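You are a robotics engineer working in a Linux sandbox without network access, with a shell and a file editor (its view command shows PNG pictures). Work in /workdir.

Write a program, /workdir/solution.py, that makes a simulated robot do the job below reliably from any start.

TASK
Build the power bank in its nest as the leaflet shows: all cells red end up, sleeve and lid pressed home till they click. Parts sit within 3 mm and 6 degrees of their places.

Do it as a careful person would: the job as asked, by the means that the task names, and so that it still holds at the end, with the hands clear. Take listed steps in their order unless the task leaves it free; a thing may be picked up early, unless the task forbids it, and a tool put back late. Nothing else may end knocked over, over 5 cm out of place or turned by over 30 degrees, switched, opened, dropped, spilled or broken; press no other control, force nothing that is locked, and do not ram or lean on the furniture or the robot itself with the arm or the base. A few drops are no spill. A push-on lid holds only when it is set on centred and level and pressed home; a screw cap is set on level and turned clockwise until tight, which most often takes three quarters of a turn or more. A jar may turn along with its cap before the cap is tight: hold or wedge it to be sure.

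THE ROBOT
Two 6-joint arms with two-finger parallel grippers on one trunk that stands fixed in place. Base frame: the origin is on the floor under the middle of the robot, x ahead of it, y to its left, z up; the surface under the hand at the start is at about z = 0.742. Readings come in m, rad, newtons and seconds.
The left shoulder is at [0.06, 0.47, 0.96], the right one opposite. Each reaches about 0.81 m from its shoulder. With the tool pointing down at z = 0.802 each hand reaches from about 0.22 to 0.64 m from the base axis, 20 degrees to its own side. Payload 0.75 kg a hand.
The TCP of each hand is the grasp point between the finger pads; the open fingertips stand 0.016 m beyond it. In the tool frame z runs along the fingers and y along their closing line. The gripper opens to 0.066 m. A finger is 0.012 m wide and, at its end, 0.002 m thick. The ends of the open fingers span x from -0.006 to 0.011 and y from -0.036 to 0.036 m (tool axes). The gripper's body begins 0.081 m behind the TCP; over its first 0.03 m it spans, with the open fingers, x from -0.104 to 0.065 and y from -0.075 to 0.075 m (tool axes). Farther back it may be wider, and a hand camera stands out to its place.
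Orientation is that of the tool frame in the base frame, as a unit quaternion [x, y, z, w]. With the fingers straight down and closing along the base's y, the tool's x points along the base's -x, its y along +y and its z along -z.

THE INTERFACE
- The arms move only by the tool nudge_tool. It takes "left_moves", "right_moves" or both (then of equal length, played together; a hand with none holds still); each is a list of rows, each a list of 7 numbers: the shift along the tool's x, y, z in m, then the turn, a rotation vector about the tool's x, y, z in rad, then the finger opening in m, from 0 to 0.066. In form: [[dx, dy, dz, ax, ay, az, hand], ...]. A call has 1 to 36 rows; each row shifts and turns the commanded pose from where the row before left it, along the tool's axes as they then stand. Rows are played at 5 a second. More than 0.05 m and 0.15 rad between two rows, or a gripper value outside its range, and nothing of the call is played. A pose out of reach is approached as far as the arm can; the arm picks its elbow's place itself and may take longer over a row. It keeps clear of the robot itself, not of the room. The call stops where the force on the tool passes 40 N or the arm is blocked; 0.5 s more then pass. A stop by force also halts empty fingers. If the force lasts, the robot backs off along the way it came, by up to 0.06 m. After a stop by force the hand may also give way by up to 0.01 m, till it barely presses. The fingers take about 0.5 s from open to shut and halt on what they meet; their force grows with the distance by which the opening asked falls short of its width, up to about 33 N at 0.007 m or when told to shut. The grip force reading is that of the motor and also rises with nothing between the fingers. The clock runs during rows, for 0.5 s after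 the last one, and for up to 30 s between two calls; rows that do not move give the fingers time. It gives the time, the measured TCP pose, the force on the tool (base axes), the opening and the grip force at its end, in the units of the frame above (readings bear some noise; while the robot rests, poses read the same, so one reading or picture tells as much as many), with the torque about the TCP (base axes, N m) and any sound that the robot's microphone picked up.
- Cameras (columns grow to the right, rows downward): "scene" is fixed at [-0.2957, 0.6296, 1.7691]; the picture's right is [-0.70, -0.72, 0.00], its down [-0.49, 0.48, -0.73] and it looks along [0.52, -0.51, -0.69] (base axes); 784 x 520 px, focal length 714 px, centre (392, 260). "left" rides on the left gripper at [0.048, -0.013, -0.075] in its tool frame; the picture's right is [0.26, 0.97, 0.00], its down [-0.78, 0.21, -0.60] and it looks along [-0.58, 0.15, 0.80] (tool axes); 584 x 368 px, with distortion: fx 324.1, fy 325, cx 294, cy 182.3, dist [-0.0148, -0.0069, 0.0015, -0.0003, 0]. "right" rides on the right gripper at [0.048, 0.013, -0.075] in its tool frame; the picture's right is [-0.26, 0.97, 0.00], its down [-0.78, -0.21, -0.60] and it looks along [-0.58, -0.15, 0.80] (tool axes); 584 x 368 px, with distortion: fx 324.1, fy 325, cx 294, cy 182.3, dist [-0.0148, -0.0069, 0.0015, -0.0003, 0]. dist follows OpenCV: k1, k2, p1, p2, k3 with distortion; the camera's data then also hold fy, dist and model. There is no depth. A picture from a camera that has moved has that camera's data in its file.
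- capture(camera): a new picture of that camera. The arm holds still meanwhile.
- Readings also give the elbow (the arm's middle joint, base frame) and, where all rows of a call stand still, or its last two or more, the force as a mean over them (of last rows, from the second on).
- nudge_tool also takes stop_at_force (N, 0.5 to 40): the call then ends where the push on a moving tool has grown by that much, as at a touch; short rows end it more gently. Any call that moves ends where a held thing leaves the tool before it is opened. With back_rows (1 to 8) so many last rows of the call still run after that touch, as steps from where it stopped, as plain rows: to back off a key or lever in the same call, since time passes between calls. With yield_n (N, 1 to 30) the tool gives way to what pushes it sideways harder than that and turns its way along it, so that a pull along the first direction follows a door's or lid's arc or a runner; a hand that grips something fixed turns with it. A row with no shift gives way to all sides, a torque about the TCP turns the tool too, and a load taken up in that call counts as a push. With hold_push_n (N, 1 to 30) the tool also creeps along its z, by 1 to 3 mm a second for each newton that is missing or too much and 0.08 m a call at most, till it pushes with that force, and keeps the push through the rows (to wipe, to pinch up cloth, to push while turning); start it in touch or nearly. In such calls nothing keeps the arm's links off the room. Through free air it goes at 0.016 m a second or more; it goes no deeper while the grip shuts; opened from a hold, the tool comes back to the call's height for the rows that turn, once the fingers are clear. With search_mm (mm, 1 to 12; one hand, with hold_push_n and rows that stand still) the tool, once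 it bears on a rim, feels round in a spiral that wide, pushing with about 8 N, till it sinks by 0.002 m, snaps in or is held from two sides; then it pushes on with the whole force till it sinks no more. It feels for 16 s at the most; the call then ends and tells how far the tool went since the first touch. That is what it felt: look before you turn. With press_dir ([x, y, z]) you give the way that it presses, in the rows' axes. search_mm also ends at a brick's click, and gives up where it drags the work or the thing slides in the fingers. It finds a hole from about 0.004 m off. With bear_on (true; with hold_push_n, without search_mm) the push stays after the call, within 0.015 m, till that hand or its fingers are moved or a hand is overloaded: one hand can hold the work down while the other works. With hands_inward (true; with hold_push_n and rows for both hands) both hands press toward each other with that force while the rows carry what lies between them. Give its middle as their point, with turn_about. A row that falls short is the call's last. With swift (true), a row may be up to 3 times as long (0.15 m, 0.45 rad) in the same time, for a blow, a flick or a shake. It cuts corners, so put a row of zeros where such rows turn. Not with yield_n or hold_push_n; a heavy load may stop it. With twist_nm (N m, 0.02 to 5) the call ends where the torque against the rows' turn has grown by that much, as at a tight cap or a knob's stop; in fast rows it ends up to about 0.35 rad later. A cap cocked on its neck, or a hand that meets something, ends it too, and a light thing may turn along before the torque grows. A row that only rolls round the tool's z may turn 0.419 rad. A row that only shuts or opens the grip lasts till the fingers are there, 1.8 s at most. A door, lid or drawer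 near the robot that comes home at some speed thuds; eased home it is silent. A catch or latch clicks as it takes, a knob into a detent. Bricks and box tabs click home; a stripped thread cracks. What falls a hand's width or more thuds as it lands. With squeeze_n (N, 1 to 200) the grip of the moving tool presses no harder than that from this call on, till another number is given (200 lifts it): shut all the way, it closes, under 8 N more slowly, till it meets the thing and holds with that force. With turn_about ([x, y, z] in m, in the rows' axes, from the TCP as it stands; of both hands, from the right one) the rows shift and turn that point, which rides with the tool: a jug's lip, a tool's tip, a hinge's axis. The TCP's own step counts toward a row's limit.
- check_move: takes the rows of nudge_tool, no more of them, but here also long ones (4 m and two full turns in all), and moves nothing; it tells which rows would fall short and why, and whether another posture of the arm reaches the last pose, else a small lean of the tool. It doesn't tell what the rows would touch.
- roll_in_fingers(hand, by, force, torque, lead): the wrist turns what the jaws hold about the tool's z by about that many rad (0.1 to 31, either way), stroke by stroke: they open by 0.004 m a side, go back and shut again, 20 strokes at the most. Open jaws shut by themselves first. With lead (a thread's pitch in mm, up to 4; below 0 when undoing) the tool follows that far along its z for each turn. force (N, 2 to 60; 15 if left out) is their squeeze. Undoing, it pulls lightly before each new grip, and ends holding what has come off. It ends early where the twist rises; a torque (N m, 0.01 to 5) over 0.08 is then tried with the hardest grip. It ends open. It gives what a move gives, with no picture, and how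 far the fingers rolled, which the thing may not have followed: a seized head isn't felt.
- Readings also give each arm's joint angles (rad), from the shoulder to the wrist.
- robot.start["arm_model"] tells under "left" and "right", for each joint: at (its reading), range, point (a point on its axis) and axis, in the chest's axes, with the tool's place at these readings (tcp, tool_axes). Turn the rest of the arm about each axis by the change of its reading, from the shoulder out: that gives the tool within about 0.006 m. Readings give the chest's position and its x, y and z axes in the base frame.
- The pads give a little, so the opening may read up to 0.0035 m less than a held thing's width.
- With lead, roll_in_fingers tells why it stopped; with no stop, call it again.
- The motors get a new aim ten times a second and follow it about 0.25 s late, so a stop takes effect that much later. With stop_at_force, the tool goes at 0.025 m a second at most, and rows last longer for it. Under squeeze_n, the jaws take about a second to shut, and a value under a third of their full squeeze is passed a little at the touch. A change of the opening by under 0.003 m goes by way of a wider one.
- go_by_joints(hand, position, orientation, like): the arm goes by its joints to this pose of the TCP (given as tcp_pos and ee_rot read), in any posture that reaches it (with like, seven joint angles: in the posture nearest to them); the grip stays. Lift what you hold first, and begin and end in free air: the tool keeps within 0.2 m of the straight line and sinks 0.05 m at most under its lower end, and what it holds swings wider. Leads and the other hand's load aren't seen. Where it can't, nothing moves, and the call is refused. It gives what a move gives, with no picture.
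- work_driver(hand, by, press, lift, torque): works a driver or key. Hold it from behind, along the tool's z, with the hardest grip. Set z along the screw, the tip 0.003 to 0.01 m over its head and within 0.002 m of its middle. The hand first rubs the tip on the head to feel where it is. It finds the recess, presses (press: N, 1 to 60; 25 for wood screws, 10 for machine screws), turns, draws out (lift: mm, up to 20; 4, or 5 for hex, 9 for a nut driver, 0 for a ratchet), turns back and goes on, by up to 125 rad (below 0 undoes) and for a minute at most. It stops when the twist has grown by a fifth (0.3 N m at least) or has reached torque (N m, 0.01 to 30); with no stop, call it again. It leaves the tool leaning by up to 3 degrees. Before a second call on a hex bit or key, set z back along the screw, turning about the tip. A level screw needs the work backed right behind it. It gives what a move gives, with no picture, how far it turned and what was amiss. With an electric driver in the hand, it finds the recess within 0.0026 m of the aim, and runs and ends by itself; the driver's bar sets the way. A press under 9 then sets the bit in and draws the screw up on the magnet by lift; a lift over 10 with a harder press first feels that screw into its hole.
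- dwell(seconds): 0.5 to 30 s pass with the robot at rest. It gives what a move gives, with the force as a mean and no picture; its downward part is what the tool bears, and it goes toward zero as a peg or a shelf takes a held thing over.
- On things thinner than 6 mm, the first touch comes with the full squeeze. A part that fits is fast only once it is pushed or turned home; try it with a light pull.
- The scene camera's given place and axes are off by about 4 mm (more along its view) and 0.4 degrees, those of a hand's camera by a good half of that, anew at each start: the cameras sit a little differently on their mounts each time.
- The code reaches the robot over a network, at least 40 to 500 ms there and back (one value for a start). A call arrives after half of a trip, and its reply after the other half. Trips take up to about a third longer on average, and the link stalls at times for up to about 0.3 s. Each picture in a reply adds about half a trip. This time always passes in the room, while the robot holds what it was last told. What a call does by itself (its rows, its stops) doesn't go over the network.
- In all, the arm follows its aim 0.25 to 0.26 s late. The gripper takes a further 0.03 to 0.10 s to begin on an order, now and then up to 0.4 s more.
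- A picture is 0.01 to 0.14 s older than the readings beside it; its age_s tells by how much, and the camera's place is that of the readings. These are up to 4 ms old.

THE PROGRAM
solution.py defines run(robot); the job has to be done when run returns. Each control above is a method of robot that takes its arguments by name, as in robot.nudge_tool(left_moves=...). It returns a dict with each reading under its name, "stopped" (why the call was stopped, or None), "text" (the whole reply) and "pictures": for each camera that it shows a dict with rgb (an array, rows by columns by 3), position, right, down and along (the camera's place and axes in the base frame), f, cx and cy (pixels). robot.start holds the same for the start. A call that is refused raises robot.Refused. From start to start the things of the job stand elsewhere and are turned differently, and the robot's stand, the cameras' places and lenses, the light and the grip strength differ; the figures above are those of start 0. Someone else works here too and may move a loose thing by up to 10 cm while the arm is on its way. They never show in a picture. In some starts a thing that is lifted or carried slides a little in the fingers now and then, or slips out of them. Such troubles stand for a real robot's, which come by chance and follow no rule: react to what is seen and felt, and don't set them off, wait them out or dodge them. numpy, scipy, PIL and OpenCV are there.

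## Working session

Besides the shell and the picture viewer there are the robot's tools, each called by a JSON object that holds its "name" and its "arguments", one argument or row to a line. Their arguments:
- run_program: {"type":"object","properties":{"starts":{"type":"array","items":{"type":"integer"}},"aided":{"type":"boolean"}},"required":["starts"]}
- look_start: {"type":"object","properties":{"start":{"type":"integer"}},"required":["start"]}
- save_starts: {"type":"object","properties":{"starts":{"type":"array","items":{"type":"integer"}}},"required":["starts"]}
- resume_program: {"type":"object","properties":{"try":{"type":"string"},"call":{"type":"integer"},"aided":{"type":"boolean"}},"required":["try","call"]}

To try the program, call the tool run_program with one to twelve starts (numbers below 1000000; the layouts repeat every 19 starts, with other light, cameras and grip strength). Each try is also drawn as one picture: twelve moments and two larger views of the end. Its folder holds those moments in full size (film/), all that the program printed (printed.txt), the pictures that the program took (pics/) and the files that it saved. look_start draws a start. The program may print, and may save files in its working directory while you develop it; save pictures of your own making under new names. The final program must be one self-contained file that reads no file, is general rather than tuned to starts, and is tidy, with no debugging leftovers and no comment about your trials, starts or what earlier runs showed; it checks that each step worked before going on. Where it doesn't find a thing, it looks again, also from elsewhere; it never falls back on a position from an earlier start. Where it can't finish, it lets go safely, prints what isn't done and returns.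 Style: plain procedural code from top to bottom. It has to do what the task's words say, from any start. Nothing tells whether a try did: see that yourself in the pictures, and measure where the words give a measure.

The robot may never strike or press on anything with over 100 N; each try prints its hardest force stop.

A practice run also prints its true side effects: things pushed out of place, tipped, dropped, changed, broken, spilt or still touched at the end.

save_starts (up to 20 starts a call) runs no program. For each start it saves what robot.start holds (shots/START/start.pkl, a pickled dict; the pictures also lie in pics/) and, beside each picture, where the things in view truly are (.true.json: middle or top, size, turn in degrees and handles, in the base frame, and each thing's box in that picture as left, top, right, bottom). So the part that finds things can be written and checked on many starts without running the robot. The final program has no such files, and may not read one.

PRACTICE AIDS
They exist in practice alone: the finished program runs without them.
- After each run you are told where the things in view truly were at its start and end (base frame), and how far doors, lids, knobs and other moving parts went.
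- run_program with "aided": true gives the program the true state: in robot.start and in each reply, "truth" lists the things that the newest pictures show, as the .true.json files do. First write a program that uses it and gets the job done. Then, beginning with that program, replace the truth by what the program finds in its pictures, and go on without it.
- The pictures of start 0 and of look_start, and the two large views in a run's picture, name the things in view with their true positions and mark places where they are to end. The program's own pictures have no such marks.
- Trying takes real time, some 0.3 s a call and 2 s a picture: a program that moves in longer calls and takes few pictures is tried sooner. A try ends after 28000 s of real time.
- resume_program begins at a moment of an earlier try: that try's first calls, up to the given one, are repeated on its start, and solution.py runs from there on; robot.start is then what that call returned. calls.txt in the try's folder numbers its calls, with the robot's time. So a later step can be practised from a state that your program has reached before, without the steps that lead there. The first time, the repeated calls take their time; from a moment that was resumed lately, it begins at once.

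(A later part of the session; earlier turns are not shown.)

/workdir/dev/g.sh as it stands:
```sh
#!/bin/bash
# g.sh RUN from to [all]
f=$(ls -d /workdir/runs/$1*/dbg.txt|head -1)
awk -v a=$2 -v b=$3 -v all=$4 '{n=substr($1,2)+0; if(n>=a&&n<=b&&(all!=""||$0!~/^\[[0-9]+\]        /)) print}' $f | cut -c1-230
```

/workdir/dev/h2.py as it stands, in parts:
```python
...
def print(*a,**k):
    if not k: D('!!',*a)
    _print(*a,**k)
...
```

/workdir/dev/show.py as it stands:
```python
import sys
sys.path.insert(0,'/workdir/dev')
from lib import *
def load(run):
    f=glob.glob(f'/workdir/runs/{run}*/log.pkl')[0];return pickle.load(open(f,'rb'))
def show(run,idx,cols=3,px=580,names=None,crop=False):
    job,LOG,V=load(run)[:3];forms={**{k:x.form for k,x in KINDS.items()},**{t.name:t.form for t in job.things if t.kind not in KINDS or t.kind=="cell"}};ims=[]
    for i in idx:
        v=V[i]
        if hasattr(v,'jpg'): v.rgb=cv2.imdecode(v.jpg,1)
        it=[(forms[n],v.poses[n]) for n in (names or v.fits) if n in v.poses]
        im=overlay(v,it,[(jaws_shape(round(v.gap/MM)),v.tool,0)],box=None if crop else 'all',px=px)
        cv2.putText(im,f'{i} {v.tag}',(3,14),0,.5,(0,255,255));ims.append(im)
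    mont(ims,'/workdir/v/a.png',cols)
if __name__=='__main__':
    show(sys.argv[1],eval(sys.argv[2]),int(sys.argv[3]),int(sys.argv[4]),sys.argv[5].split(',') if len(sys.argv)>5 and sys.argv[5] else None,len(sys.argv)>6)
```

```bash
cd /workdir; dev/g.sh 062_start115 0 345 | grep -v " way .* None" | sed -n '/== cap/,$p' | head -120
```

```text
[81] == cap at 254.7 12.0 747.5 yaw -0 tilt 2 right final True t 160
[84]   look23r: cap 0.71/0.6/1.5 cell 3 0.77/0.7/0.1 cell 6 0.92/0.3/0.0
[87]   look24r: cap 0.64/0.9/0.7 cell 3 0.76/0.3/0.2 cell 6 0.88/0.2/0.2
[99]   look25r: 
[99]     load 0.62/1.0 True
[99]   held 0.6 0.0 -0.9 -1.7 0.3 1.0 gap 0.0528
[99]   way cap held seat  right cost 3.6 final True tilt 28 camup False tip 15.1 -0.1 4.2 lift 0 to 395.0 -98.2 748.8 t 0.1
[102]   look26r: nest 0.84/0.2/0.0
[102]     load 0.52/1.0 True
[105]   look27r: nest 0.82/0.3/0.0
[105]     load 0.54/1.0 True
[113]     load 0.53/1.0 True
[113]   look28r: cap 0.53/1.0/0.1 nest 0.75/0.3/0.0
[118]   at -0.1 -0.3 -0.7 -0.1 0.8 0.0 lift 0.0 p -0.6
[125]   look29r: nest 0.87/0.4/0.0 cap 0.54/0.7/1.2
[125]   sits True 0.2 0.9 -0.8 0.1 0.8 -0.1
[125]   way green  seat  right cost 3.6 final True tilt 4 camup True tip 0.0 0.0 -1.2 lift 11 to 395.3 -97.5 755.9 t 1.1
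[125] == green at 410.0 -248.6 756.6 yaw 89 tilt 0 right final True t 213
[128]   look30r: nest 0.84/0.8/0.0 green 0.94/0.9/0.2
[131]   look31r: nest 0.81/0.7/0.0 green 0.91/0.9/0.1
[138]   look32r: 
[138]     load 0.87/0.9 True
[138]   held -0.0 -0.0 -0.8 -1.1 -0.0 0.2 gap 0.0445
[138]   way green held seat  right cost 3.2 final True tilt 4 camup True tip -0.1 -0.0 -2.0 lift 13 to 395.3 -97.5 755.9 t 0.1
[141]   look33r: nest? 0.99/0.1/0.0 cap? 0.86/0.0/0.0
[141]     load 0.77/0.9 True
[144]   look34r: nest 0.92/0.3/0.1 cap? 0.89/0.1/0.1
[144]     load 0.81/0.9 True
[148]     load 0.84/0.9 True
[148]   look35r: green 0.84/0.9/0.0 nest 0.89/0.4/0.0 cap? 0.68/0.1/0.0
[150]     load 0.84/0.9 True
[150]   look36r: green 0.84/0.9/0.0 nest 0.86/0.4/0.0 cap 0.58/0.2/0.6
[164]   at -0.5 1.2 8.0 -0.2 0.5 0.3 lift 0.013000000000000001 p -4.5
[170]   look37r: nest 0.73/0.6/0.0 cap? 0.17/0.7/0.0 green? 0.42/0.9/0.0
[172]   face 395.3 -98.2 757.5 green right
[173]   look38r: nest 0.65/0.7/0.1 cap? 0.25/1.0/0.1 green? 0.50/1.0/0.1
[175]   face 395.3 -98.2 757.5 green right
[176]   look39r: nest 0.67/0.8/0.0 cap? 0.40/1.0/0.0 green? 0.43/1.0/0.0
[179]   face 395.3 -98.2 757.5 green left
[179] !! Setback: the green does not sit in its place.
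[182]   face 395.3 -98.2 756.7 green right
[183]   look40r: nest 0.77/0.7/0.0 stand? 0.99/0.1/0.0 green? 0.39/1.0/0.0
[183]   LOSE green at 395.3 -98.2 756.7 yaw -90 tilt 0
[186]   face 450.0 180.0 747.0 None left
[187]   look41l: stand 1.00/0.6/0.2 cell 5 0.86/1.0/0.1
[189]   face 440.0 70.0 747.0 None left
[190]   look42l: nest 0.62/0.2/0.1 stand 1.00/0.4/0.2 cell 5 0.83/1.0/0.2 cell 6 0.95/0.2/0.7
[193]   face 440.0 -350.0 747.0 None right
[194]   look43r: nest 0.83/0.2/0.1 blue 0.83/1.0/0.1 red 0.93/1.0/0.1
[197]   face 440.0 240.0 747.0 None left
[198]   look44l: stand 1.00/0.5/0.1 cell 4 0.88/0.8/0.2 cell 5 0.88/1.0/0.1
[201]   face 230.0 -600.0 747.0 None right
[202]   look45r: red 0.92/0.2/0.1
[205]   face 440.0 130.0 747.0 None left
[206]   look46l: nest? 0.59/0.1/0.0 stand 1.00/0.6/0.0 cell 4? 0.89/0.1/0.0 cell 5 0.88/1.0/0.0
[209]   face 330.0 -90.0 747.0 None right
[210]   look47r: nest 0.79/0.9/0.1 stand 0.99/1.0/0.1 lid 1.00/0.5/0.1 cell 4 0.82/0.7/0.4 cell 5 0.83/1.0/0.2 cell 6 0.79/0.9/0.4
[210] !! Setback: no way is found to take the green to its place.
[212]   face 270.0 -300.0 747.0 None right
[213]   look48r: nest 0.74/0.7/0.0 blue 0.96/0.5/0.1 red 0.82/0.6/0.2 sleeve 0.79/0.9/0.5 button 0.60/0.5/0.4
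[215]   face 330.0 -580.0 747.0 None right
[216]   look49r: red 0.88/0.8/0.0
[218]   face 520.0 -480.0 747.0 None right
[219]   look50r: 
[222]   face 450.0 190.0 747.0 None left
[223]   look51l: nest 0.73/0.8/0.0 stand 0.99/0.9/0.1 lid 0.95/0.6/0.2 blue? 0.60/1.0/0.0 red? 0.52/1.0/0.0 sleeve? 0.57/1.0/0.0 cell 5 0.85/1.0/0.1 cell 6 0.85/0.2/0.1
[226]   face 220.0 -410.0 747.0 None right
[227]   look52r: blue 0.81/1.0/0.0 red 0.85/1.0/0.0 sleeve 0.91/0.7/0.2
[229]   face 420.0 -200.0 747.0 None right
[230]   look53r: nest 0.78/0.7/0.0 blue 0.91/0.5/0.0
[232]   face 440.0 -350.0 747.0 None right
[233]   look54r: blue 0.92/1.0/0.0 red 0.84/1.0/0.1 sleeve 0.79/0.9/0.1
[235]   face 370.0 -390.0 747.0 None right
[236]   look55r: blue 0.86/0.8/0.0 red 0.88/1.0/0.0 sleeve 0.82/0.8/0.1
[238]   face 370.0 -460.0 747.0 None right
[239]   look56r: red 0.93/1.0/0.0 sleeve 0.93/0.2/0.0
[241]   face 290.0 -160.0 747.0 None right
[242]   look57r: nest 0.81/0.7/0.1 lid 1.00/0.6/0.2 blue 0.88/1.0/0.1 red 0.80/0.8/0.1 sleeve 0.72/0.7/0.1 button 0.53/1.0/0.5
[244]   face 450.0 -240.0 747.0 None right
[245]   look58r: blue 0.96/0.8/0.0 red 0.83/0.4/0.0 sleeve 0.88/0.4/0.0
[247]   face 270.0 -10.0 747.0 None right
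[248]   look59r: nest 0.78/0.8/0.1 stand 0.99/0.9/0.0 lid 0.93/0.9/0.1 cell 2 0.77/0.6/1.0 cell 3 0.79/1.0/0.5 cell 4 0.77/0.9/0.2 cell 5 0.83/1.0/0.1 cell 6 0.72/1.0/0.3
[250]   face 450.0 -240.0 747.0 None right
[251]   look60r: nest 0.67/0.3/0.0 lid 0.99/0.3/0.1
[253]   face 400.0 -200.0 747.0 None right
[254]   look61r: nest 0.72/0.9/0.0 stand 0.99/1.0/0.1 cage? 0.74/0.1/0.1 lid 0.92/0.9/0.0 cell 1 0.90/0.3/0.1 cell 2 0.78/0.8/0.8 cell 3 0.80/1.0/0.3 cell 4 0.82/1.0/0.0 cell 5 0.87/1.0/0.0 cell 6 0.75/1.0/0.1
[257]   face 220.0 220.0 747.0 None left
[258]   look62l: nest 0.72/0.8/0.2 stand 0.99/0.6/0.2 cage 0.98/0.5/0.2 lid 0.90/0.8/0.2 sleeve 0.95/0.2/0.1 cell 1 0.81/1.0/0.4 cell 2 0.70/1.0/0.4 cell 3 0.81/1.0/0.3 cell 4 0.75/0.9/0.3 cell 6 0.78/1.0/0.2 button 0.74/1.0/0.1
[261]   face 439.1 -82.9 757.7 None right
[262]   look63r: nest 0.64/0.4/0.0 stand? 1.00/0.0/0.0 cell 5 0.80/1.0/0.0
[264]   face 452.7 -98.4 745.5 None right
[265]   look64r: nest 0.68/0.3/0.0
[265]   FOUND green at 439.0 -99.4 764.4 yaw -88 tilt 178
[267]   face 439.0 -99.4 764.4 green right
[268]   look65r: nest 0.84/0.6/0.1 stand 0.99/1.0/0.2 cage? 0.91/0.1/0.2 lid 0.98/0.3/0.1 green? 0.38/1.0/0.2 cell 1 0.92/0.2/0.2 cell 2 0.74/0.6/0.1 cell 3 0.76/1.0/0.1 cell 4 0.82/1.0/0.1 cell 5 0.83/1.0/0.2
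[268]   LOSE green at 439.0 -99.5 764.4 yaw -89 tilt 178
[268]   FOUND green at 448.5 -99.8 750.7 yaw -89 tilt 168
[270]   face 448.5 -99.8 750.7 green right
[271]   look66r: nest 0.74/0.8/0.0 stand 0.99/0.2/0.0 lid 0.96/1.0/0.0 green 0.84/1.0/1.8 sleeve? 0.95/0.1/0.0 button 0.61/1.0/0.0
[271] !! Setback: no way is found to take the green to its place.
[273]   face 448.5 -99.1 749.0 green right
[274]   look67r: nest 0.73/0.4/0.1 stand 0.97/1.0/0.1 cage? 0.60/0.9/0.2 lid 0.98/0.2/0.0 green 0.67/0.9/1.4 cell 1 0.58/0.7/0.3 cell 2 0.58/0.7/0.1 cell 4 0.79/1.0/0.1 cell 5 0.64/1.0/0.1
[274] == slide green at 448.9 -98.7 747.8 yaw -89 tilt 168 [[-0.0, -25.0], [-0.0, -25.0], [-0.0, -25.0], [-22.0, -13.0]]
[277]   look68r: nest 0.71/0.6/0.1 lid 1.00/0.3/0.1 green 0.79/0.9/1.1
[306]   LOSE green at 448.5 -99.3 748.5 yaw -88 tilt 167
[306] !! Setback: no way is found to take the green to its place.
[309]   face 450.0 -100.0 747.0 None left
[310]   look69l: nest 0.74/0.7/0.0 lid 0.92/0.4/0.0 blue 0.71/1.0/0.0 red 0.71/1.0/0.0 sleeve? 0.54/0.8/0.0 cell 6 0.97/0.2/0.1
[310]   FOUND green at 444.1 -161.2 747.4 yaw -91 tilt 165
[313]   face 444.1 -161.2 747.4 green right
[314]   look70r: nest 0.84/0.3/0.1 green 0.83/1.0/3.4
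[314] !! Setback: no way is found to take the green to its place.
[316]   face 443.8 -158.3 749.2 green right
[317]   look71r: nest 0.81/0.7/0.0 stand 0.99/0.8/0.0 green 0.94/1.0/0.1 cell 3 0.75/1.0/0.0 cell 4 0.95/0.5/0.0 cell 5 0.99/0.5/0.0
[317] == slide green at 443.8 -158.2 749.1 yaw -91 tilt 165 [[-6.0, -24.0]]
[320]   look72r: nest 0.83/0.6/0.0 lid 0.95/1.0/0.0 green 0.94/1.0/0.5 cell 6 0.96/0.2/0.1 button? 0.50/1.0/0.0
[336]   LOSE green at 443.9 -158.4 749.6 yaw -91 tilt 165
[336] !! Setback: no way is found to take the green to its place.
[338]   face 440.0 -180.0 747.0 None right
[339]   look73r: nest 0.81/0.8/0.0 stand 0.99/0.2/0.0 lid 0.96/1.0/0.0 sleeve 0.85/0.3/0.1 button 0.66/1.0/0.1
```

```bash
cd /workdir; dev/g.sh 062_start115 148 170 all | grep -v look; python dev/show.py 062_start115 "[29,35,36,37,38,39,66,71]" 4 400 green,cap crop
```

```text
[148]     load 0.84/0.9 True
[148]        0.4 -0.1 -15.5 p 0.3 s 2.5 F 1.2 -3.9 -2.1
[150]     load 0.84/0.9 True
[150]        1.2 -0.0 -11.7 p -0.9 s -0.0 F 0.8 -5.6 -3.3
[151]        1.0 -0.1 -10.3 p -2.2 s -0.0 F -3.4 -8.2 -3.5
[152]        1.0 -0.0 -10.1 p -2.4 s -0.0 F -4.3 -7.4 -5.9
[153]        0.7 0.7 -9.5 p -3.0 s -0.0 F -4.7 -5.7 -11.5
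[154]        0.5 1.0 -8.5 p -4.0 s -0.0 F -4.1 -6.3 -14.3
[155]        0.1 -1.4 -8.8 p -3.7 s -0.0 F -0.0 -6.4 -12.8
[156]        0.0 -1.5 -8.8 p -3.7 s -0.0 F -3.1 -8.7 -8.4
[157]        -0.1 -1.4 -8.8 p -3.7 s -0.0 F -5.6 -12.7 -0.5
[158]        -0.2 -1.4 -8.5 p -4.0 s -0.0 F -7.5 -16.4 5.3
[159]        -0.2 -1.2 -8.3 p -4.2 s -0.0 F -9.1 -19.6 10.7
[160]        1.9 3.2 -5.9 p -6.8 s -0.0 F -7.4 -20.1 1.8
[161]        1.9 3.1 -5.9 p -6.8 s -0.0 F 2.6 -14.6 -8.9
[162]        0.6 -1.2 -8.0 p -4.5 s -0.0 F 0.8 -7.6 -14.0
[163]        0.6 -1.3 -8.0 p -4.5 s -0.0 F -3.5 -9.3 -10.6
[164]   at -0.5 1.2 8.0 -0.2 0.5 0.3 lift 0.013000000000000001 p -4.5
```

View /workdir/v/a.png

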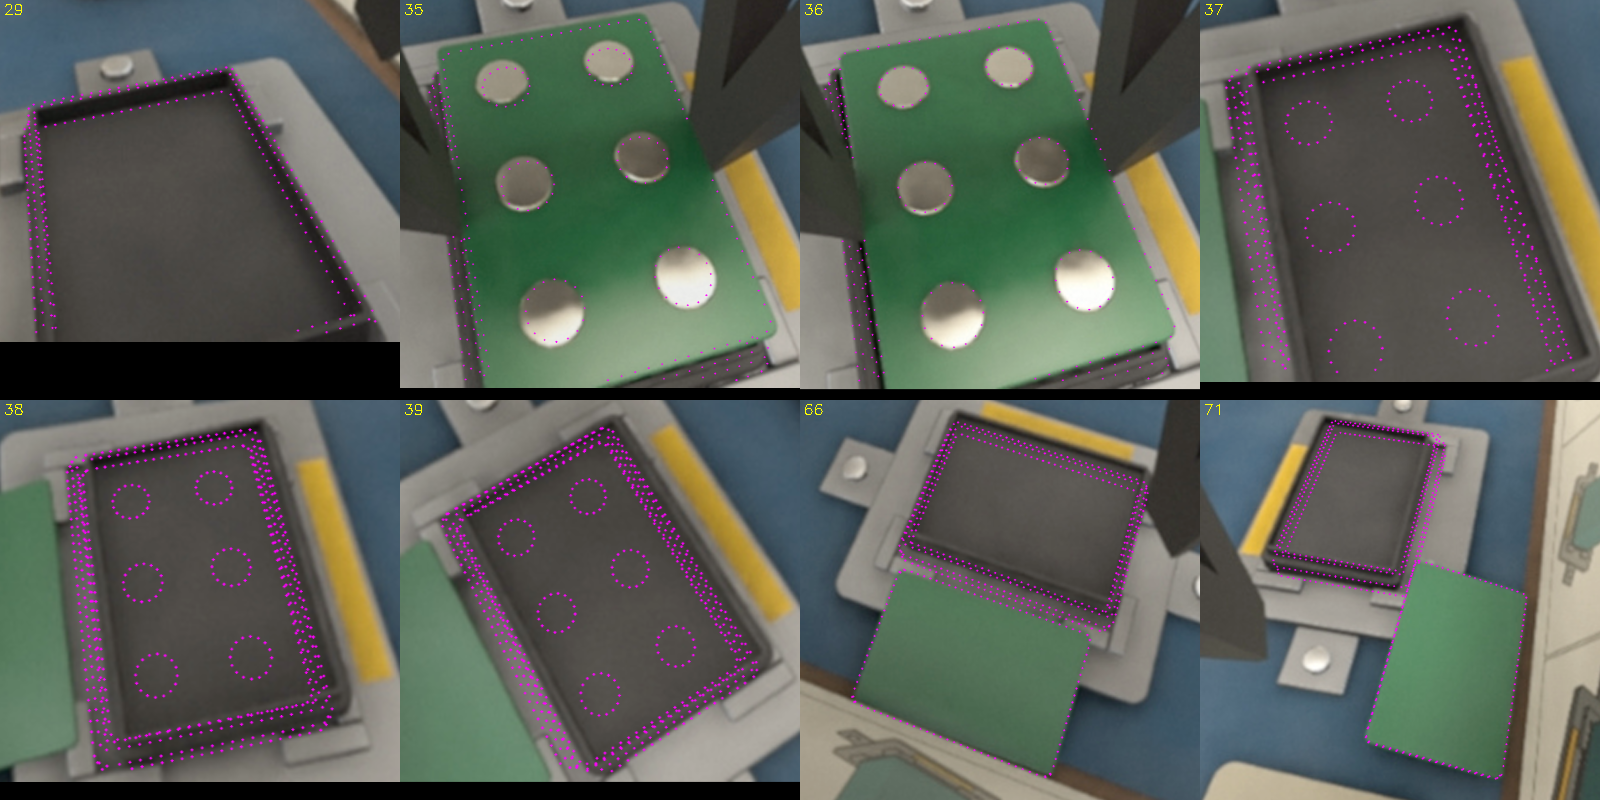

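```bash
cd /workdir; cat src/g_motion.py; dev/g.sh 062_start116 0 420 | grep -v " way .* None" | sed -n '/== green/,$p' | grep -v "load\|face" | cut -c1-150 | head -90
```

```text
# ----------------------------------------------------------------------------
# Motion. The command (`aim`) is kept as motor angles. Friction and weight make
# each joint trail it by an amount that depends on the way the joint last moved.
# ----------------------------------------------------------------------------

STIFFNESS = np.array([220, 220, 300, 60, 100, 10])  # of the joints, in N m per rad


class Trouble(Exception):
    """A step did not work out and has to be looked at and tried again."""


def wrist_reach(arm, joints):
    return size((chain(arm.hand, joints)[2][3] - SHOULDER[arm.hand])[:2])


def play_of(arm, joints):
    """How far the command leads each joint while that moves backward, and forward."""
    raising = -75 * wrist_reach(arm, joints)
    return np.array([[-2.5, raising, -13, -2.5, -4, -2.5], [2.5, -6, 2, 2.5, 3, 2.5]]) * 1e-3


def take_reading(job, reply):
    for arm in job.arms.values():
        set_joints(job, arm, joints_read(reply, arm.hand))
        arm.gap = reply[arm.hand + "_opening"]
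    job.reply = reply
    job.clicks += "snap" in str(reply.get("heard"))
    job.pops += "pop" in str(reply.get("heard"))


def slack_aim(arm):
    return arm.joints + play_of(arm, arm.joints).mean(axis=0)


def lose_aim(arm, why):
    """After a stop, or a move that fell short, the command is no longer known exactly."""
    arm.aim, arm.aim_known = slack_aim(arm), False
    raise Trouble(f"the {arm.hand} arm did not get there ({why})")


def send(job, arm, rows, **options):
    rows = [[float(x) for x in row] + [float(arm.opening)] for row in rows]
    for first in range(0, len(rows), 36):
        take_reading(job, job.robot.nudge_tool(**{arm.hand + "_moves": rows[first:first + 36]}, **options))
        if job.reply["stopped"] or "out of reach" in job.reply["text"]:
            lose_aim(arm, job.reply["stopped"] or "out of reach")


def play(job, arm, aims, stride=35 * MM, rest=0, **options):
    """Moves the command through the given motor angles, at most `stride` a row."""
    rows = []
    for aim in aims:
        for n in itertools.count(1):
            poses = [tool_at(arm.hand, q) for q in np.linspace(arm.aim, aim, n + 1)]
            steps = [step_between(np.eye(4), inv(A) @ B) for A, B in itertools.pairwise(poses)]
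            if all(size(step[:3]) < stride and size(step[3:]) < 0.145 for step in steps):
                break
        rows, arm.aim = rows + steps, aim
    send(job, arm, rows + [np.zeros(6)] * rest, **options)


def name_aim(job, arm, aim):
    """Sets the command outright, by naming its pose. As a sum of steps it drifts, and a stop loses it."""
    T = tool_at(arm.hand, aim)
    with contextlib.suppress(job.robot.Refused):
        take_reading(job, job.robot.go_by_joints(
            hand=arm.hand, position=T[:3, 3].tolist(), orientation=Rotation.from_matrix(T[:3, :3]).as_quat().tolist(),
            like=list(job.reply[arm.hand + "_joint angles"])))
        arm.aim, arm.aim_known = aim, True


def follow(job, arm, path, **options):
    """Takes the joints through the waypoints, with the command leading each by its play."""
    aims, lead = [], arm.aim - arm.joints
    for before, joints in itertools.pairwise([arm.joints, *path]):
        if np.isnan(joints).any():
            raise Trouble("the place is out of reach")
        backward, forward = play_of(arm, joints)
        lead = np.select([joints > before + 0.002, joints < before - 0.002], [forward, backward], lead)
        aims.append(joints + lead)
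    play(job, arm, aims, **options)
    if path and np.abs(arm.joints - path[-1]).max() > 0.06:
        lose_aim(arm, "it stands off its aim")


def shift_aim(job, arm, shift, stride=12 * MM, **options):
    """Shifts the command without turning it, which is the steadiest way for the arm to move."""
    aim = joints_for(arm.hand, moved(tool_at(arm.hand, arm.aim), shift))
    if np.isnan(aim).any():
        raise Trouble("the place is out of reach")
    n = int(size(shift) / stride) + 1
    row = np.r_[shift @ tool_at(arm.hand, arm.aim)[:3, :3] / n, 0, 0, 0]
    arm.aim = aim
    send(job, arm, [row] * n, **options)


def steer(job, arm, miss, sink, free=False):
    """One small step down and against a level miss. It takes up the waist's play at once, and it adds
    nothing where the command already strains. In `free` air only friction holds, so it may strain more."""
    axes, start = about_z(arm.joints[0]), tool_pose(arm)[:3, 3]
    gain, strain = 1.3 if free and arm.sticks else 0.65, 2.2 if free else 1
    outward, across, _ = gain * np.clip(np.r_[miss[:2], 0] @ axes, -3 * MM, 3 * MM)
    lead, (backward, forward) = arm.aim - arm.joints, play_of(arm, arm.joints)
    reach = wrist_reach(arm, arm.joints)
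    if abs(across) > 0.25 * MM:
        across += np.sign(across) * max(0.7 * forward[0] - np.sign(across) * lead[0], 0) * reach
    across = np.clip(across, min((-0.008 * strain - lead[0]) * reach, 0), max((0.008 * strain - lead[0]) * reach, 0))
    if lead[2] < backward[2] - 0.01 * strain if outward > 0 else lead[2] > forward[2] + 0.012 * strain:
        outward = 0
    shift_aim(job, arm, axes @ (outward, across, -sink))
    arm.sticks = abs((tool_pose(arm)[:2, 3] - start[:2]) @ unit(miss[:2])) < 0.15 * size(miss[:2])


def bearing(arm):
    """How far the tool stands above where it would hang in free air: about 0.6 N a millimetre."""
    above = tool_at(arm.hand, arm.joints)[2, 3] - tool_at(arm.hand, arm.aim)[2, 3]
    return above - 3.5 * MM + 0.013 * wrist_reach(arm, arm.joints)


def bear_down(job, arm, anchor, force):
    """Strains each joint by its share of an upright force; a command that is merely lowered would push outward
    just as hard. Only the shoulder moves. The other joints keep the angles `anchor`, in the middle of their play."""
    aim = anchor + play_of(arm, anchor).mean(axis=0)
    aim[1] = arm.joints[1] + play_of(arm, anchor)[1, 1]
    play(job, arm, [aim - force * jacobian(arm.hand, arm.joints)[1][2] / STIFFNESS], stride=5 * MM)


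def slacken(job, arm):
    """Takes the strain out of the command, so that the arm does not spring aside when it is freed."""
    play(job, arm, [slack_aim(arm)], stride=8 * MM)


def set_opening(job, arm, opening, **options):
    arm.opening = float(np.clip(opening, 0, WIDE_OPEN))
    send(job, arm, [np.zeros(6)], **options)
[100] == green at 468.7 -223.1 755.6 yaw 90 tilt 1 right final True t 142
[103]   look22r: lid 0.96/0.3/0.4 green 0.96/1.0/0.8 blue 0.95/1.0/0.4 red 0.92/0.2/0.4 sleeve? 0.83/0.1/0.4 button 0.90/1.0/0.4
[106]   look23r: lid 0.96/0.2/0.1 green 0.94/0.9/0.1 blue 0.96/0.9/0.1 button 0.94/0.6/0.2
[114]   look24r: 
[114]   held 0.3 -0.1 -1.1 -0.1 -0.5 0.0 gap 0.0445
[114]   way green held seat  right cost 3.9 final True tilt 12 camup True tip -0.0 -0.1 -1.6 lift 13 to 455.4 -51.4 754.9 t 0.2
[117]   look25r: nest? 0.96/0.1/0.0 cap? 0.71/0.1/0.0
[120]   look26r: nest 0.89/0.3/0.3 cap? 0.79/0.1/0.3
[124]   look27r: green 0.83/0.8/0.0 nest 0.84/0.4/0.0 cap 0.67/0.2/0.3
[127]   look28r: green 0.83/0.8/0.0 nest 0.85/0.4/0.0 cap? 0.65/0.1/0.0
[133]   at 0.3 0.3 12.4 -0.4 0.2 0.3 lift 0.013000000000000001 p -6.2
[139]   look29r: nest 0.91/0.7/0.1 cap 0.46/0.9/1.3 green 0.96/0.9/2.9
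[139]   sits False -0.6 1.2 1.4 4.2 -2.2 1.0
[143]   look30l: nest 0.91/0.7/0.4 cap 0.59/0.8/0.4 green 0.98/0.9/1.0
[143]   sits False -0.1 1.5 2.2 4.3 -1.0 0.9
[147]   look31r: nest 0.83/0.7/0.1 cap 0.54/0.7/0.3 green 0.96/1.0/0.6
[147]   sits False -0.1 1.8 1.8 4.9 -1.8 1.0
[149] !! Setback: the green does not sit in its place.
[152]   look32r: nest 0.92/0.8/0.0 green 0.96/0.9/1.0 cell 5 0.98/0.2/0.6
[152]   sits False -0.4 1.2 2.6 4.7 -1.0 1.0
[152] == slide green at 454.2 -50.5 759.5 yaw -90 tilt 5 [[1.0, -6.0]]
[155]   look33r: nest 0.90/0.7/0.1 green 0.97/1.0/0.4 cell 2 0.92/0.3/0.3 button 0.76/1.0/1.0
[174]   look34r: nest 0.91/0.7/0.0 cap 0.51/0.9/1.6 green 0.96/1.0/2.3
[174]   sits False 0.1 2.5 2.1 4.1 -1.7 -0.2
[177]   look35r: nest 0.90/0.8/0.1 cap 0.55/0.8/0.4 green 0.93/0.9/1.2
[177]   sits False -0.7 2.5 3.3 4.5 -0.7 0.1
[180]   look36r: nest 0.89/0.8/0.1 cap 0.56/0.8/0.1 green 0.99/0.9/0.7
[180]   sits False -0.1 2.1 3.1 4.4 -1.1 0.2
[183] !! Setback: the green does not sit in its place.
[187]   look37r: nest 0.92/0.7/0.1 stand 0.99/0.8/0.1 cage 0.79/0.3/0.2 green 0.98/1.0/1.1 cell 1 0.89/0.3/0.1 cell 3 0.72/0.8/0.2 cell 4 0.70/1.0/0.2
[187]   sits False 0.2 2.2 2.2 4.9 -1.3 0.3
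[187] == slide green at 454.6 -50.9 758.8 yaw -89 tilt 5 [[-0.0, -7.0]]
[190]   look38r: nest 0.91/0.7/0.0 green 0.96/1.0/0.3 cell 2 0.94/0.4/0.1 button 0.90/0.5/0.1
[206]   look39r: nest 0.91/0.8/0.1 cap 0.65/0.9/0.7 green 0.96/1.0/3.4
[206]   sits False 0.3 2.3 2.7 3.8 -1.5 0.1
[209]   look40r: nest 0.76/0.9/0.1 cap 0.70/0.7/0.2 green 0.90/0.9/0.9
[209]   sits False -0.5 2.3 3.2 4.5 -0.7 -0.1
[212]   look41r: nest 0.93/0.7/0.1 cap 0.65/0.7/0.2 green 0.95/0.9/1.4
[212]   sits False 0.7 2.3 2.0 5.0 -0.9 0.1
[214] !! Setback: the green does not sit in its place.
[218]   look42l: nest 0.88/0.7/0.3 lid 0.98/1.0/0.6 green 0.96/1.0/0.6 blue 0.79/1.0/0.8 red 0.77/1.0/0.5 sleeve 0.67/1.0/0.3 cell 2 0.90/0.7/0.4
[218]   way green  seat  right cost 7.9 final True tilt 20 camup True tip -8.0 0.0 0.2 lift 13 to 453.7 -52.6 755.9 t 0.8
[218] == green at 453.9 -50.3 759.1 yaw -90 tilt 4 right final True t 327
[222]   look43r: nest 0.90/0.9/0.0 green 0.97/1.0/0.2 cell 2 0.94/0.3/0.0 cell 5? 0.81/0.1/0.0
[225]   look44r: nest 0.86/0.7/0.0 green 0.97/1.0/0.1
[239] !! Setback: the green is not in the fingers.
[244]   look45l: nest 0.92/0.7/0.2 green 0.97/0.9/0.4 blue 0.90/0.2/0.1 cell 2 0.91/0.3/0.5
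[244]   sits False -0.1 1.8 2.6 4.3 -0.9 -0.7
[244] == slide green at 453.6 -50.7 759.3 yaw -91 tilt 4 [[0.0, -7.0]]
[248]   look46r: nest 0.91/0.7/0.0 green 0.96/1.0/0.2 cell 2 0.94/0.4/0.2 cell 5? 0.83/0.1/0.0 button 0.94/0.4/0.0
[262]   look47r: nest 0.91/0.8/0.0 cap 0.62/0.9/0.9 green 0.96/1.0/4.1
[262]   sits False 0.7 2.3 2.8 4.2 -1.2 0.0
[265]   look48r: nest 0.91/0.6/0.1 cap 0.58/0.7/0.2 green 0.95/0.8/0.4
[265]   sits False 0.7 2.1 2.1 5.2 -1.0 0.1
[268]   look49r: nest 0.85/0.7/0.0 cap 0.67/0.8/0.1 green 0.99/1.0/0.3
[268]   sits False 0.4 2.0 2.5 5.3 -1.5 -0.3
[270] !! Setback: the green does not sit in its place.
[273]   look50r: nest 0.88/0.8/0.0 stand 0.99/0.2/0.1 green 0.94/1.0/0.5 cell 2 0.89/0.6/0.0
[277]   look51l: nest 0.85/0.7/0.2 lid 0.90/0.7/0.1 green 0.97/1.0/0.4 blue 0.79/1.0/0.1 red 0.75/1.0/0.2 sleeve 0.79/0.9/0.2 cell 2 0.88/0.6/0.2
[277]   sits False 0.5 2.1 2.5 4.4 -0.9 -0.2
[277] == slide green at 455.1 -49.5 759.1 yaw -90 tilt 4 [[-1.0, -7.0]]
[281]   look52r: nest 0.91/0.7/0.0 green 0.95/1.0/0.1 cell 2 0.96/0.4/0.0 cell 5? 0.70/0.1/0.0 button 0.94/0.4/0.0
[297]   look53r: nest 0.91/0.7/0.0 cap 0.62/0.9/0.9 green 0.95/1.0/2.7
[297]   sits False 0.4 1.7 2.5 4.4 -0.9 -0.0
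[300]   look54r: nest 0.77/0.8/0.1 cap 0.63/0.7/0.1 green 0.95/0.9/0.3
[300]   sits False 0.4 1.5 2.3 5.1 -0.7 -0.0
[303]   look55r: nest 0.81/0.6/0.0 cap 0.59/0.7/0.0 green 0.97/0.8/0.6
[303]   sits False 0.5 1.2 2.8 5.1 -0.7 -0.3
[306] !! Setback: the green does not sit in its place.
[310]   look56r: nest 0.90/0.8/0.0 green 0.93/1.0/0.3 cell 5 0.99/0.2/0.2
[310]   sits False 0.4 1.4 2.7 4.8 -0.6 -0.0
[310] == slide green at 454.1 -50.8 759.2 yaw -90 tilt 5 [[-1.0, -6.0]]
[313]   look57r: nest 0.90/0.6/0.0 green 0.96/1.0/0.2 cell 2 0.95/0.4/0.0 button 0.90/0.7/0.1
[327]   look58r: nest 0.91/0.7/0.0 cap 0.60/0.9/0.2 green 0.98/1.0/3.0
[327]   sits False 0.4 1.6 2.5 4.3 -0.5 0.0
[331]   look59l: nest 0.77/0.7/0.1 cap 0.62/0.8/0.2 green 0.97/1.0/0.1
[331]   sits False 0.3 1.6 2.5 4.3 -0.3 0.1
[335]   look60r: nest 0.91/0.6/0.0 cap 0.70/0.7/0.1 green 0.97/1.0/0.3
[335]   sits False 0.3 1.6 2.2 5.1 -0.5 0.1
[337] !! Setback: the green does not sit in its place.
[340]   look61r: nest 0.93/0.7/0.1 green 0.98/1.0/0.2 blue 0.94/0.3/0.3 cell 2 0.86/1.0/0.0 button 0.73/0.3/0.1
[340]   way green  seat  right cost 8.7 final True tilt 12 camup True tip -8.0 0.0 -0.5 lift 11 to 454.1 -52.1 755.8 t 0.5
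[340] == green at 454.3 -50.7 758.8 yaw -90 tilt 4 right final True t 549
[343]   look62r: nest 0.91/0.8/0.0 green 0.96/1.0/0.3 cell 2 0.96/0.4/0.0 button 0.95/0.5/0.0
[346]   look63r: nest 0.86/0.7/0.0 green 0.94/1.0/0.1 cell 2 0.94/0.2/0.0
[353] !! Setback: the green is not in the fingers.
[358]   look64l: nest 0.91/0.7/0.1 green 0.95/0.9/1.7 blue 0.85/1.0/0.0 red 0.73/1.0/0.2
[358]   sits True 0.3 0.9 0.9 0.4 -0.6 -0.0
[362]   look65r: nest 0.84/0.7/0.2 cap 0.69/0.8/0.3 green 0.97/0.9/1.4
[362]   sits True 0.4 -0.0 -0.2 0.0 -1.0 -0.1
```

```bash
cd /workdir; dev/g.sh 062_start116 155 175 all | grep -v look; sed -n '165,175p' runs/062_start116/calls.txt | cut -c1-250; python dev/show.py 062_start116 "[28,29,30,33,34,35,36,65]" 4 400 green,cap crop
```

```text
[156]        0.9 2.5 -15.6 p -2.0 s 6.1 F 0.9 -4.9 -8.1
[157]        2.7 3.8 -6.1 p -5.4 s 0.0 F 3.1 -6.6 -15.9
[158]        0.6 1.5 -5.8 p -5.7 s 0.0 F 3.2 -7.0 -16.7
[159]        0.7 -0.2 -6.5 p -5.0 s 2.5 F 2.4 -7.9 -12.2
[160]        -1.2 -1.3 -6.6 p -2.4 s 0.0 F -2.1 -3.8 -11.9
[161]        -1.6 -1.6 -6.2 p -2.8 s 0.0 F -2.1 -8.0 -5.6
[162]        0.7 0.0 -3.1 p -5.9 s 7.6  -2.9 -13.3 -5.7
[163]        -0.6 -1.5 -2.9 p 1.3 s 2.7  -3.5 0.5 -7.6
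[164]        -0.9 -1.8 -2.4 p 3.5 s 0.5  -3.4 1.2 -1.5
[165]        -0.9 -1.9 -2.4 p 4.0 s 0.0  -3.6 -1.2 4.5
[166]        -0.9 -1.9 -2.4 p 4.0 s 0.0  -4.0 -5.0 11.9
[167]        -0.9 -1.8 -2.4 p 4.0 s 0.0  -4.7 -8.8 19.4
[174]   sits False 0.1 2.5 2.1 4.1 -1.7 -0.2
165 234.2 s nudge_tool
166 235.0 s nudge_tool
167 235.8 s nudge_tool
168 236.6 s nudge_tool
169 237.8 s nudge_tool
170 239.1 s nudge_tool
171 240.3 s nudge_tool
172 242.1 s nudge_tool
173 243.3 s nudge_tool
174 243.4 s capture
175 247.9 s nudge_tool
```

View /workdir/v/a.png

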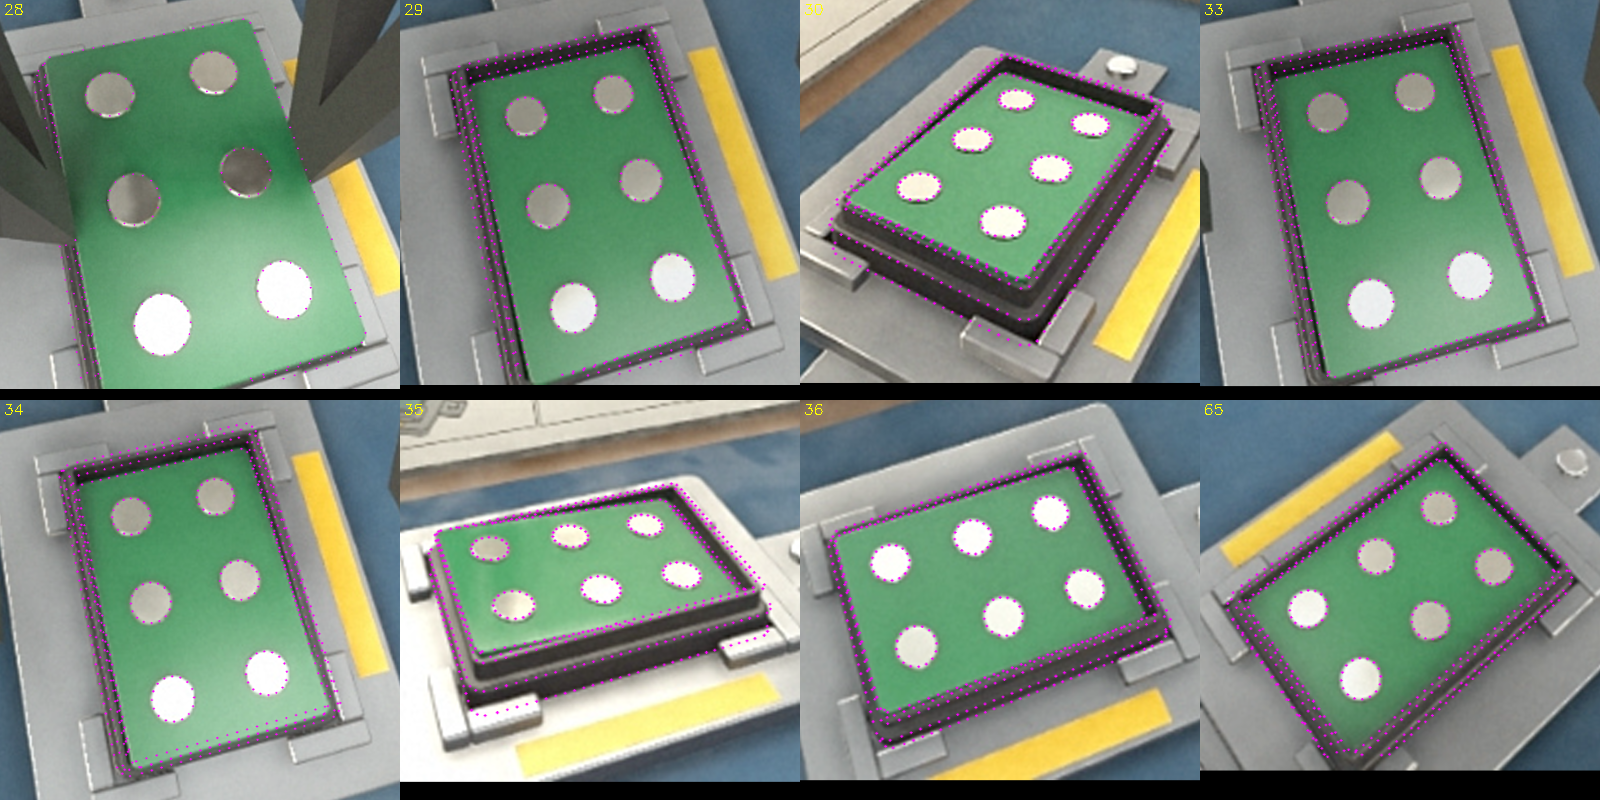

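```bash
cd /workdir; sed -n '158,172p' runs/062_start115/calls.txt; cat > solution.py <<'E'
import cv2,numpy as np
def run(robot):
    r=robot.start;print(r['right_opening'],r['right_tcp_pos'],r['right_wrist_force'])
    for k in range(1):
        p=robot.capture(camera='right')['pictures']['right'];cv2.imwrite('a.png',p['rgb'][::-1,::-1,::-1])
E
```

```text
158 251.8 s nudge_tool
159 252.6 s nudge_tool
160 253.5 s nudge_tool
161 254.3 s nudge_tool
162 255.2 s nudge_tool
163 256.0 s nudge_tool
164 256.9 s nudge_tool
165 258.5 s nudge_tool
166 259.8 s nudge_tool
167 260.7 s nudge_tool
168 262.9 s nudge_tool
169 263.9 s nudge_tool
170 264.1 s capture
171 266.6 s nudge_tool
172 267.4 s go_by_joints
```

{"name": "resume_program", "arguments": {
  "try": "062_start115",
  "call": 164
}}

```text
start 115: the program ran to its end; ended at 257 s after 1 calls; force stops 0; side effects: wb foot is still touched; wb lower is still touched; picture: runs/063_start115/film.png
truly, at the start (base frame, m): bottom cap middle [0.261, 0.011, 0.749], turned 180.0 degrees; green contact board middle [0.414, -0.25, 0.756], turned -92.0 degrees; cell cage middle [0.312, 0.334, 0.782], turned -61.0 degrees; cell middle [0.264, 0.267, 0.774], turned -21.0 degrees; cell middle [0.484, 0.142, 0.772], turned 141.0 degrees; cell middle [0.323, 0.164, 0.774], turned -68.0 degrees; cell middle [0.34, 0.118, 0.774], turned 87.0 degrees; cell middle [0.275, 0.073, 0.774], turned 78.0 degrees; cell middle [0.272, -0.057, 0.774], turned -4.0 degrees; blue contact board middle [0.411, -0.35, 0.759], turned -92.0 degrees; red control board middle [0.408, -0.45, 0.76], turned -92.0 degrees; sleeve middle [0.301, -0.356, 0.781], turned -163.0 degrees; port lid middle [0.278, -0.115, 0.749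], turned 175.0 degrees; cell stand middle [0.415, 0.145, 0.753], turned -90.0 degrees; board rest middle [0.411, -0.35, 0.748], turned -92.0 degrees; leaflet middle [0.572, -0.155, 0.873], turned -90.0 degrees
truly, at the end (base frame, m): bottom cap middle [0.401, -0.1, 0.755], turned 90.0 degrees; green contact board middle [0.399, -0.099, 0.765], turned 90.0 degrees; cell cage middle [0.312, 0.334, 0.782], turned -61.0 degrees; cell middle [0.264, 0.267, 0.774], turned -21.0 degrees; cell middle [0.484, 0.142, 0.772], turned 141.0 degrees; cell middle [0.323, 0.164, 0.774], turned -68.0 degrees; cell middle [0.34, 0.118, 0.774], turned 87.0 degrees; cell middle [0.275, 0.073, 0.774], turned 78.0 degrees; cell middle [0.272, -0.057, 0.774], turned -4.0 degrees; blue contact board middle [0.411, -0.35, 0.759], turned -92.0 degrees; red control board middle [0.408, -0.45, 0.76], turned -92.0 degrees; sleeve middle [0.301, -0.356, 0.781], turned -163.0 degrees; port lid middle [0.278, -0.115, 0.749], turned 175.0 degrees; leaflet middle [0.572, -0.155, 0.873], turned -90.0 degrees; board rest middle [0.411, -0.35, 0.748], turned -92.0 degrees; cell stand middle [0.415, 0.145, 0.753], turned -90.0 degrees
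0.0445 [0.399, -0.0992, 0.7782] [-4.4, -3.9, 2.3]
```

{"name": "resume_program", "arguments": {
  "try": "062_start115",
  "call": 166
}}

```text
start 115: the program ran to its end; ended at 260 s after 1 calls; force stops 0; side effects: wb foot is still touched; wb lower is still touched; picture: runs/064_start115/film.png
truly, at the start (base frame, m): bottom cap middle [0.261, 0.011, 0.749], turned 180.0 degrees; green contact board middle [0.414, -0.25, 0.756], turned -92.0 degrees; cell cage middle [0.312, 0.334, 0.782], turned -61.0 degrees; cell middle [0.264, 0.267, 0.774], turned -21.0 degrees; cell middle [0.484, 0.142, 0.772], turned 141.0 degrees; cell middle [0.323, 0.164, 0.774], turned -68.0 degrees; cell middle [0.34, 0.118, 0.774], turned 87.0 degrees; cell middle [0.275, 0.073, 0.774], turned 78.0 degrees; cell middle [0.272, -0.057, 0.774], turned -4.0 degrees; blue contact board middle [0.411, -0.35, 0.759], turned -92.0 degrees; red control board middle [0.408, -0.45, 0.76], turned -92.0 degrees; sleeve middle [0.301, -0.356, 0.781], turned -163.0 degrees; port lid middle [0.278, -0.115, 0.749], turned 175.0 degrees; cell stand middle [0.415, 0.145, 0.753], turned -90.0 degrees; board rest middle [0.411, -0.35, 0.748], turned -92.0 degrees; leaflet middle [0.572, -0.155, 0.873], turned -90.0 degrees
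truly, at the end (base frame, m): bottom cap middle [0.401, -0.099, 0.77], turned 88.0 degrees; green contact board middle [0.425, -0.1, 0.779], turned 88.0 degrees; cell cage middle [0.312, 0.334, 0.782], turned -61.0 degrees; cell middle [0.264, 0.267, 0.774], turned -21.0 degrees; cell middle [0.484, 0.142, 0.772], turned 141.0 degrees; cell middle [0.323, 0.164, 0.774], turned -68.0 degrees; cell middle [0.34, 0.118, 0.774], turned 87.0 degrees; cell middle [0.275, 0.073, 0.774], turned 78.0 degrees; cell middle [0.272, -0.057, 0.774], turned -4.0 degrees; blue contact board middle [0.411, -0.35, 0.759], turned -92.0 degrees; red control board middle [0.408, -0.45, 0.76], turned -92.0 degrees; sleeve middle [0.301, -0.356, 0.781], turned -163.0 degrees; port lid middle [0.278, -0.115, 0.749], turned 175.0 degrees; leaflet middle [0.572, -0.155, 0.873], turned -90.0 degrees; board rest middle [0.411, -0.35, 0.748], turned -92.0 degrees; cell stand middle [0.415, 0.145, 0.753], turned -90.0 degrees
0.0483 [0.4007, -0.1013, 0.778] [-2.0, -3.3, 2.0]
```

{"name": "resume_program", "arguments": {
  "try": "062_start115",
  "call": 167
}}

```text
start 115: the program ran to its end; ended at 261 s after 1 calls; force stops 0; side effects: wb foot is still touched; wb lower is still touched; picture: runs/065_start115/film.png
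truly, at the start (base frame, m): bottom cap middle [0.261, 0.011, 0.749], turned 180.0 degrees; green contact board middle [0.414, -0.25, 0.756], turned -92.0 degrees; cell cage middle [0.312, 0.334, 0.782], turned -61.0 degrees; cell middle [0.264, 0.267, 0.774], turned -21.0 degrees; cell middle [0.484, 0.142, 0.772], turned 141.0 degrees; cell middle [0.323, 0.164, 0.774], turned -68.0 degrees; cell middle [0.34, 0.118, 0.774], turned 87.0 degrees; cell middle [0.275, 0.073, 0.774], turned 78.0 degrees; cell middle [0.272, -0.057, 0.774], turned -4.0 degrees; blue contact board middle [0.411, -0.35, 0.759], turned -92.0 degrees; red control board middle [0.408, -0.45, 0.76], turned -92.0 degrees; sleeve middle [0.301, -0.356, 0.781], turned -163.0 degrees; port lid middle [0.278, -0.115, 0.749], turned 175.0 degrees; cell stand middle [0.415, 0.145, 0.753], turned -90.0 degrees; board rest middle [0.411, -0.35, 0.748], turned -92.0 degrees; leaflet middle [0.572, -0.155, 0.873], turned -90.0 degrees
truly, at the end (base frame, m): bottom cap middle [0.397, -0.099, 0.767], turned 88.0 degrees; green contact board middle [0.427, -0.1, 0.777], turned 88.0 degrees; cell cage middle [0.312, 0.334, 0.782], turned -61.0 degrees; cell middle [0.264, 0.267, 0.774], turned -21.0 degrees; cell middle [0.484, 0.142, 0.772], turned 141.0 degrees; cell middle [0.323, 0.164, 0.774], turned -68.0 degrees; cell middle [0.34, 0.118, 0.774], turned 87.0 degrees; cell middle [0.275, 0.073, 0.774], turned 78.0 degrees; cell middle [0.272, -0.057, 0.774], turned -4.0 degrees; blue contact board middle [0.411, -0.35, 0.759], turned -92.0 degrees; red control board middle [0.408, -0.45, 0.76], turned -92.0 degrees; power button middle [0.227, -0.184, 0.747], turned 146.0 degrees; sleeve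 middle [0.301, -0.356, 0.781], turned -163.0 degrees; port lid middle [0.278, -0.115, 0.749], turned 175.0 degrees; leaflet middle [0.572, -0.155, 0.873], turned -90.0 degrees; board rest middle [0.411, -0.35, 0.748], turned -92.0 degrees
0.0614 [0.4007, -0.1013, 0.778] [-3.5, -4.6, 1.8]
```

```bash
cd /workdir; python - <<'E'
import cv2,numpy as np
cv2.imwrite('v/a.png',np.hstack([cv2.imread(f'runs/06{k}_start115/a.png') for k in (3,4,5)]))
E
```

```text
(no output)
```

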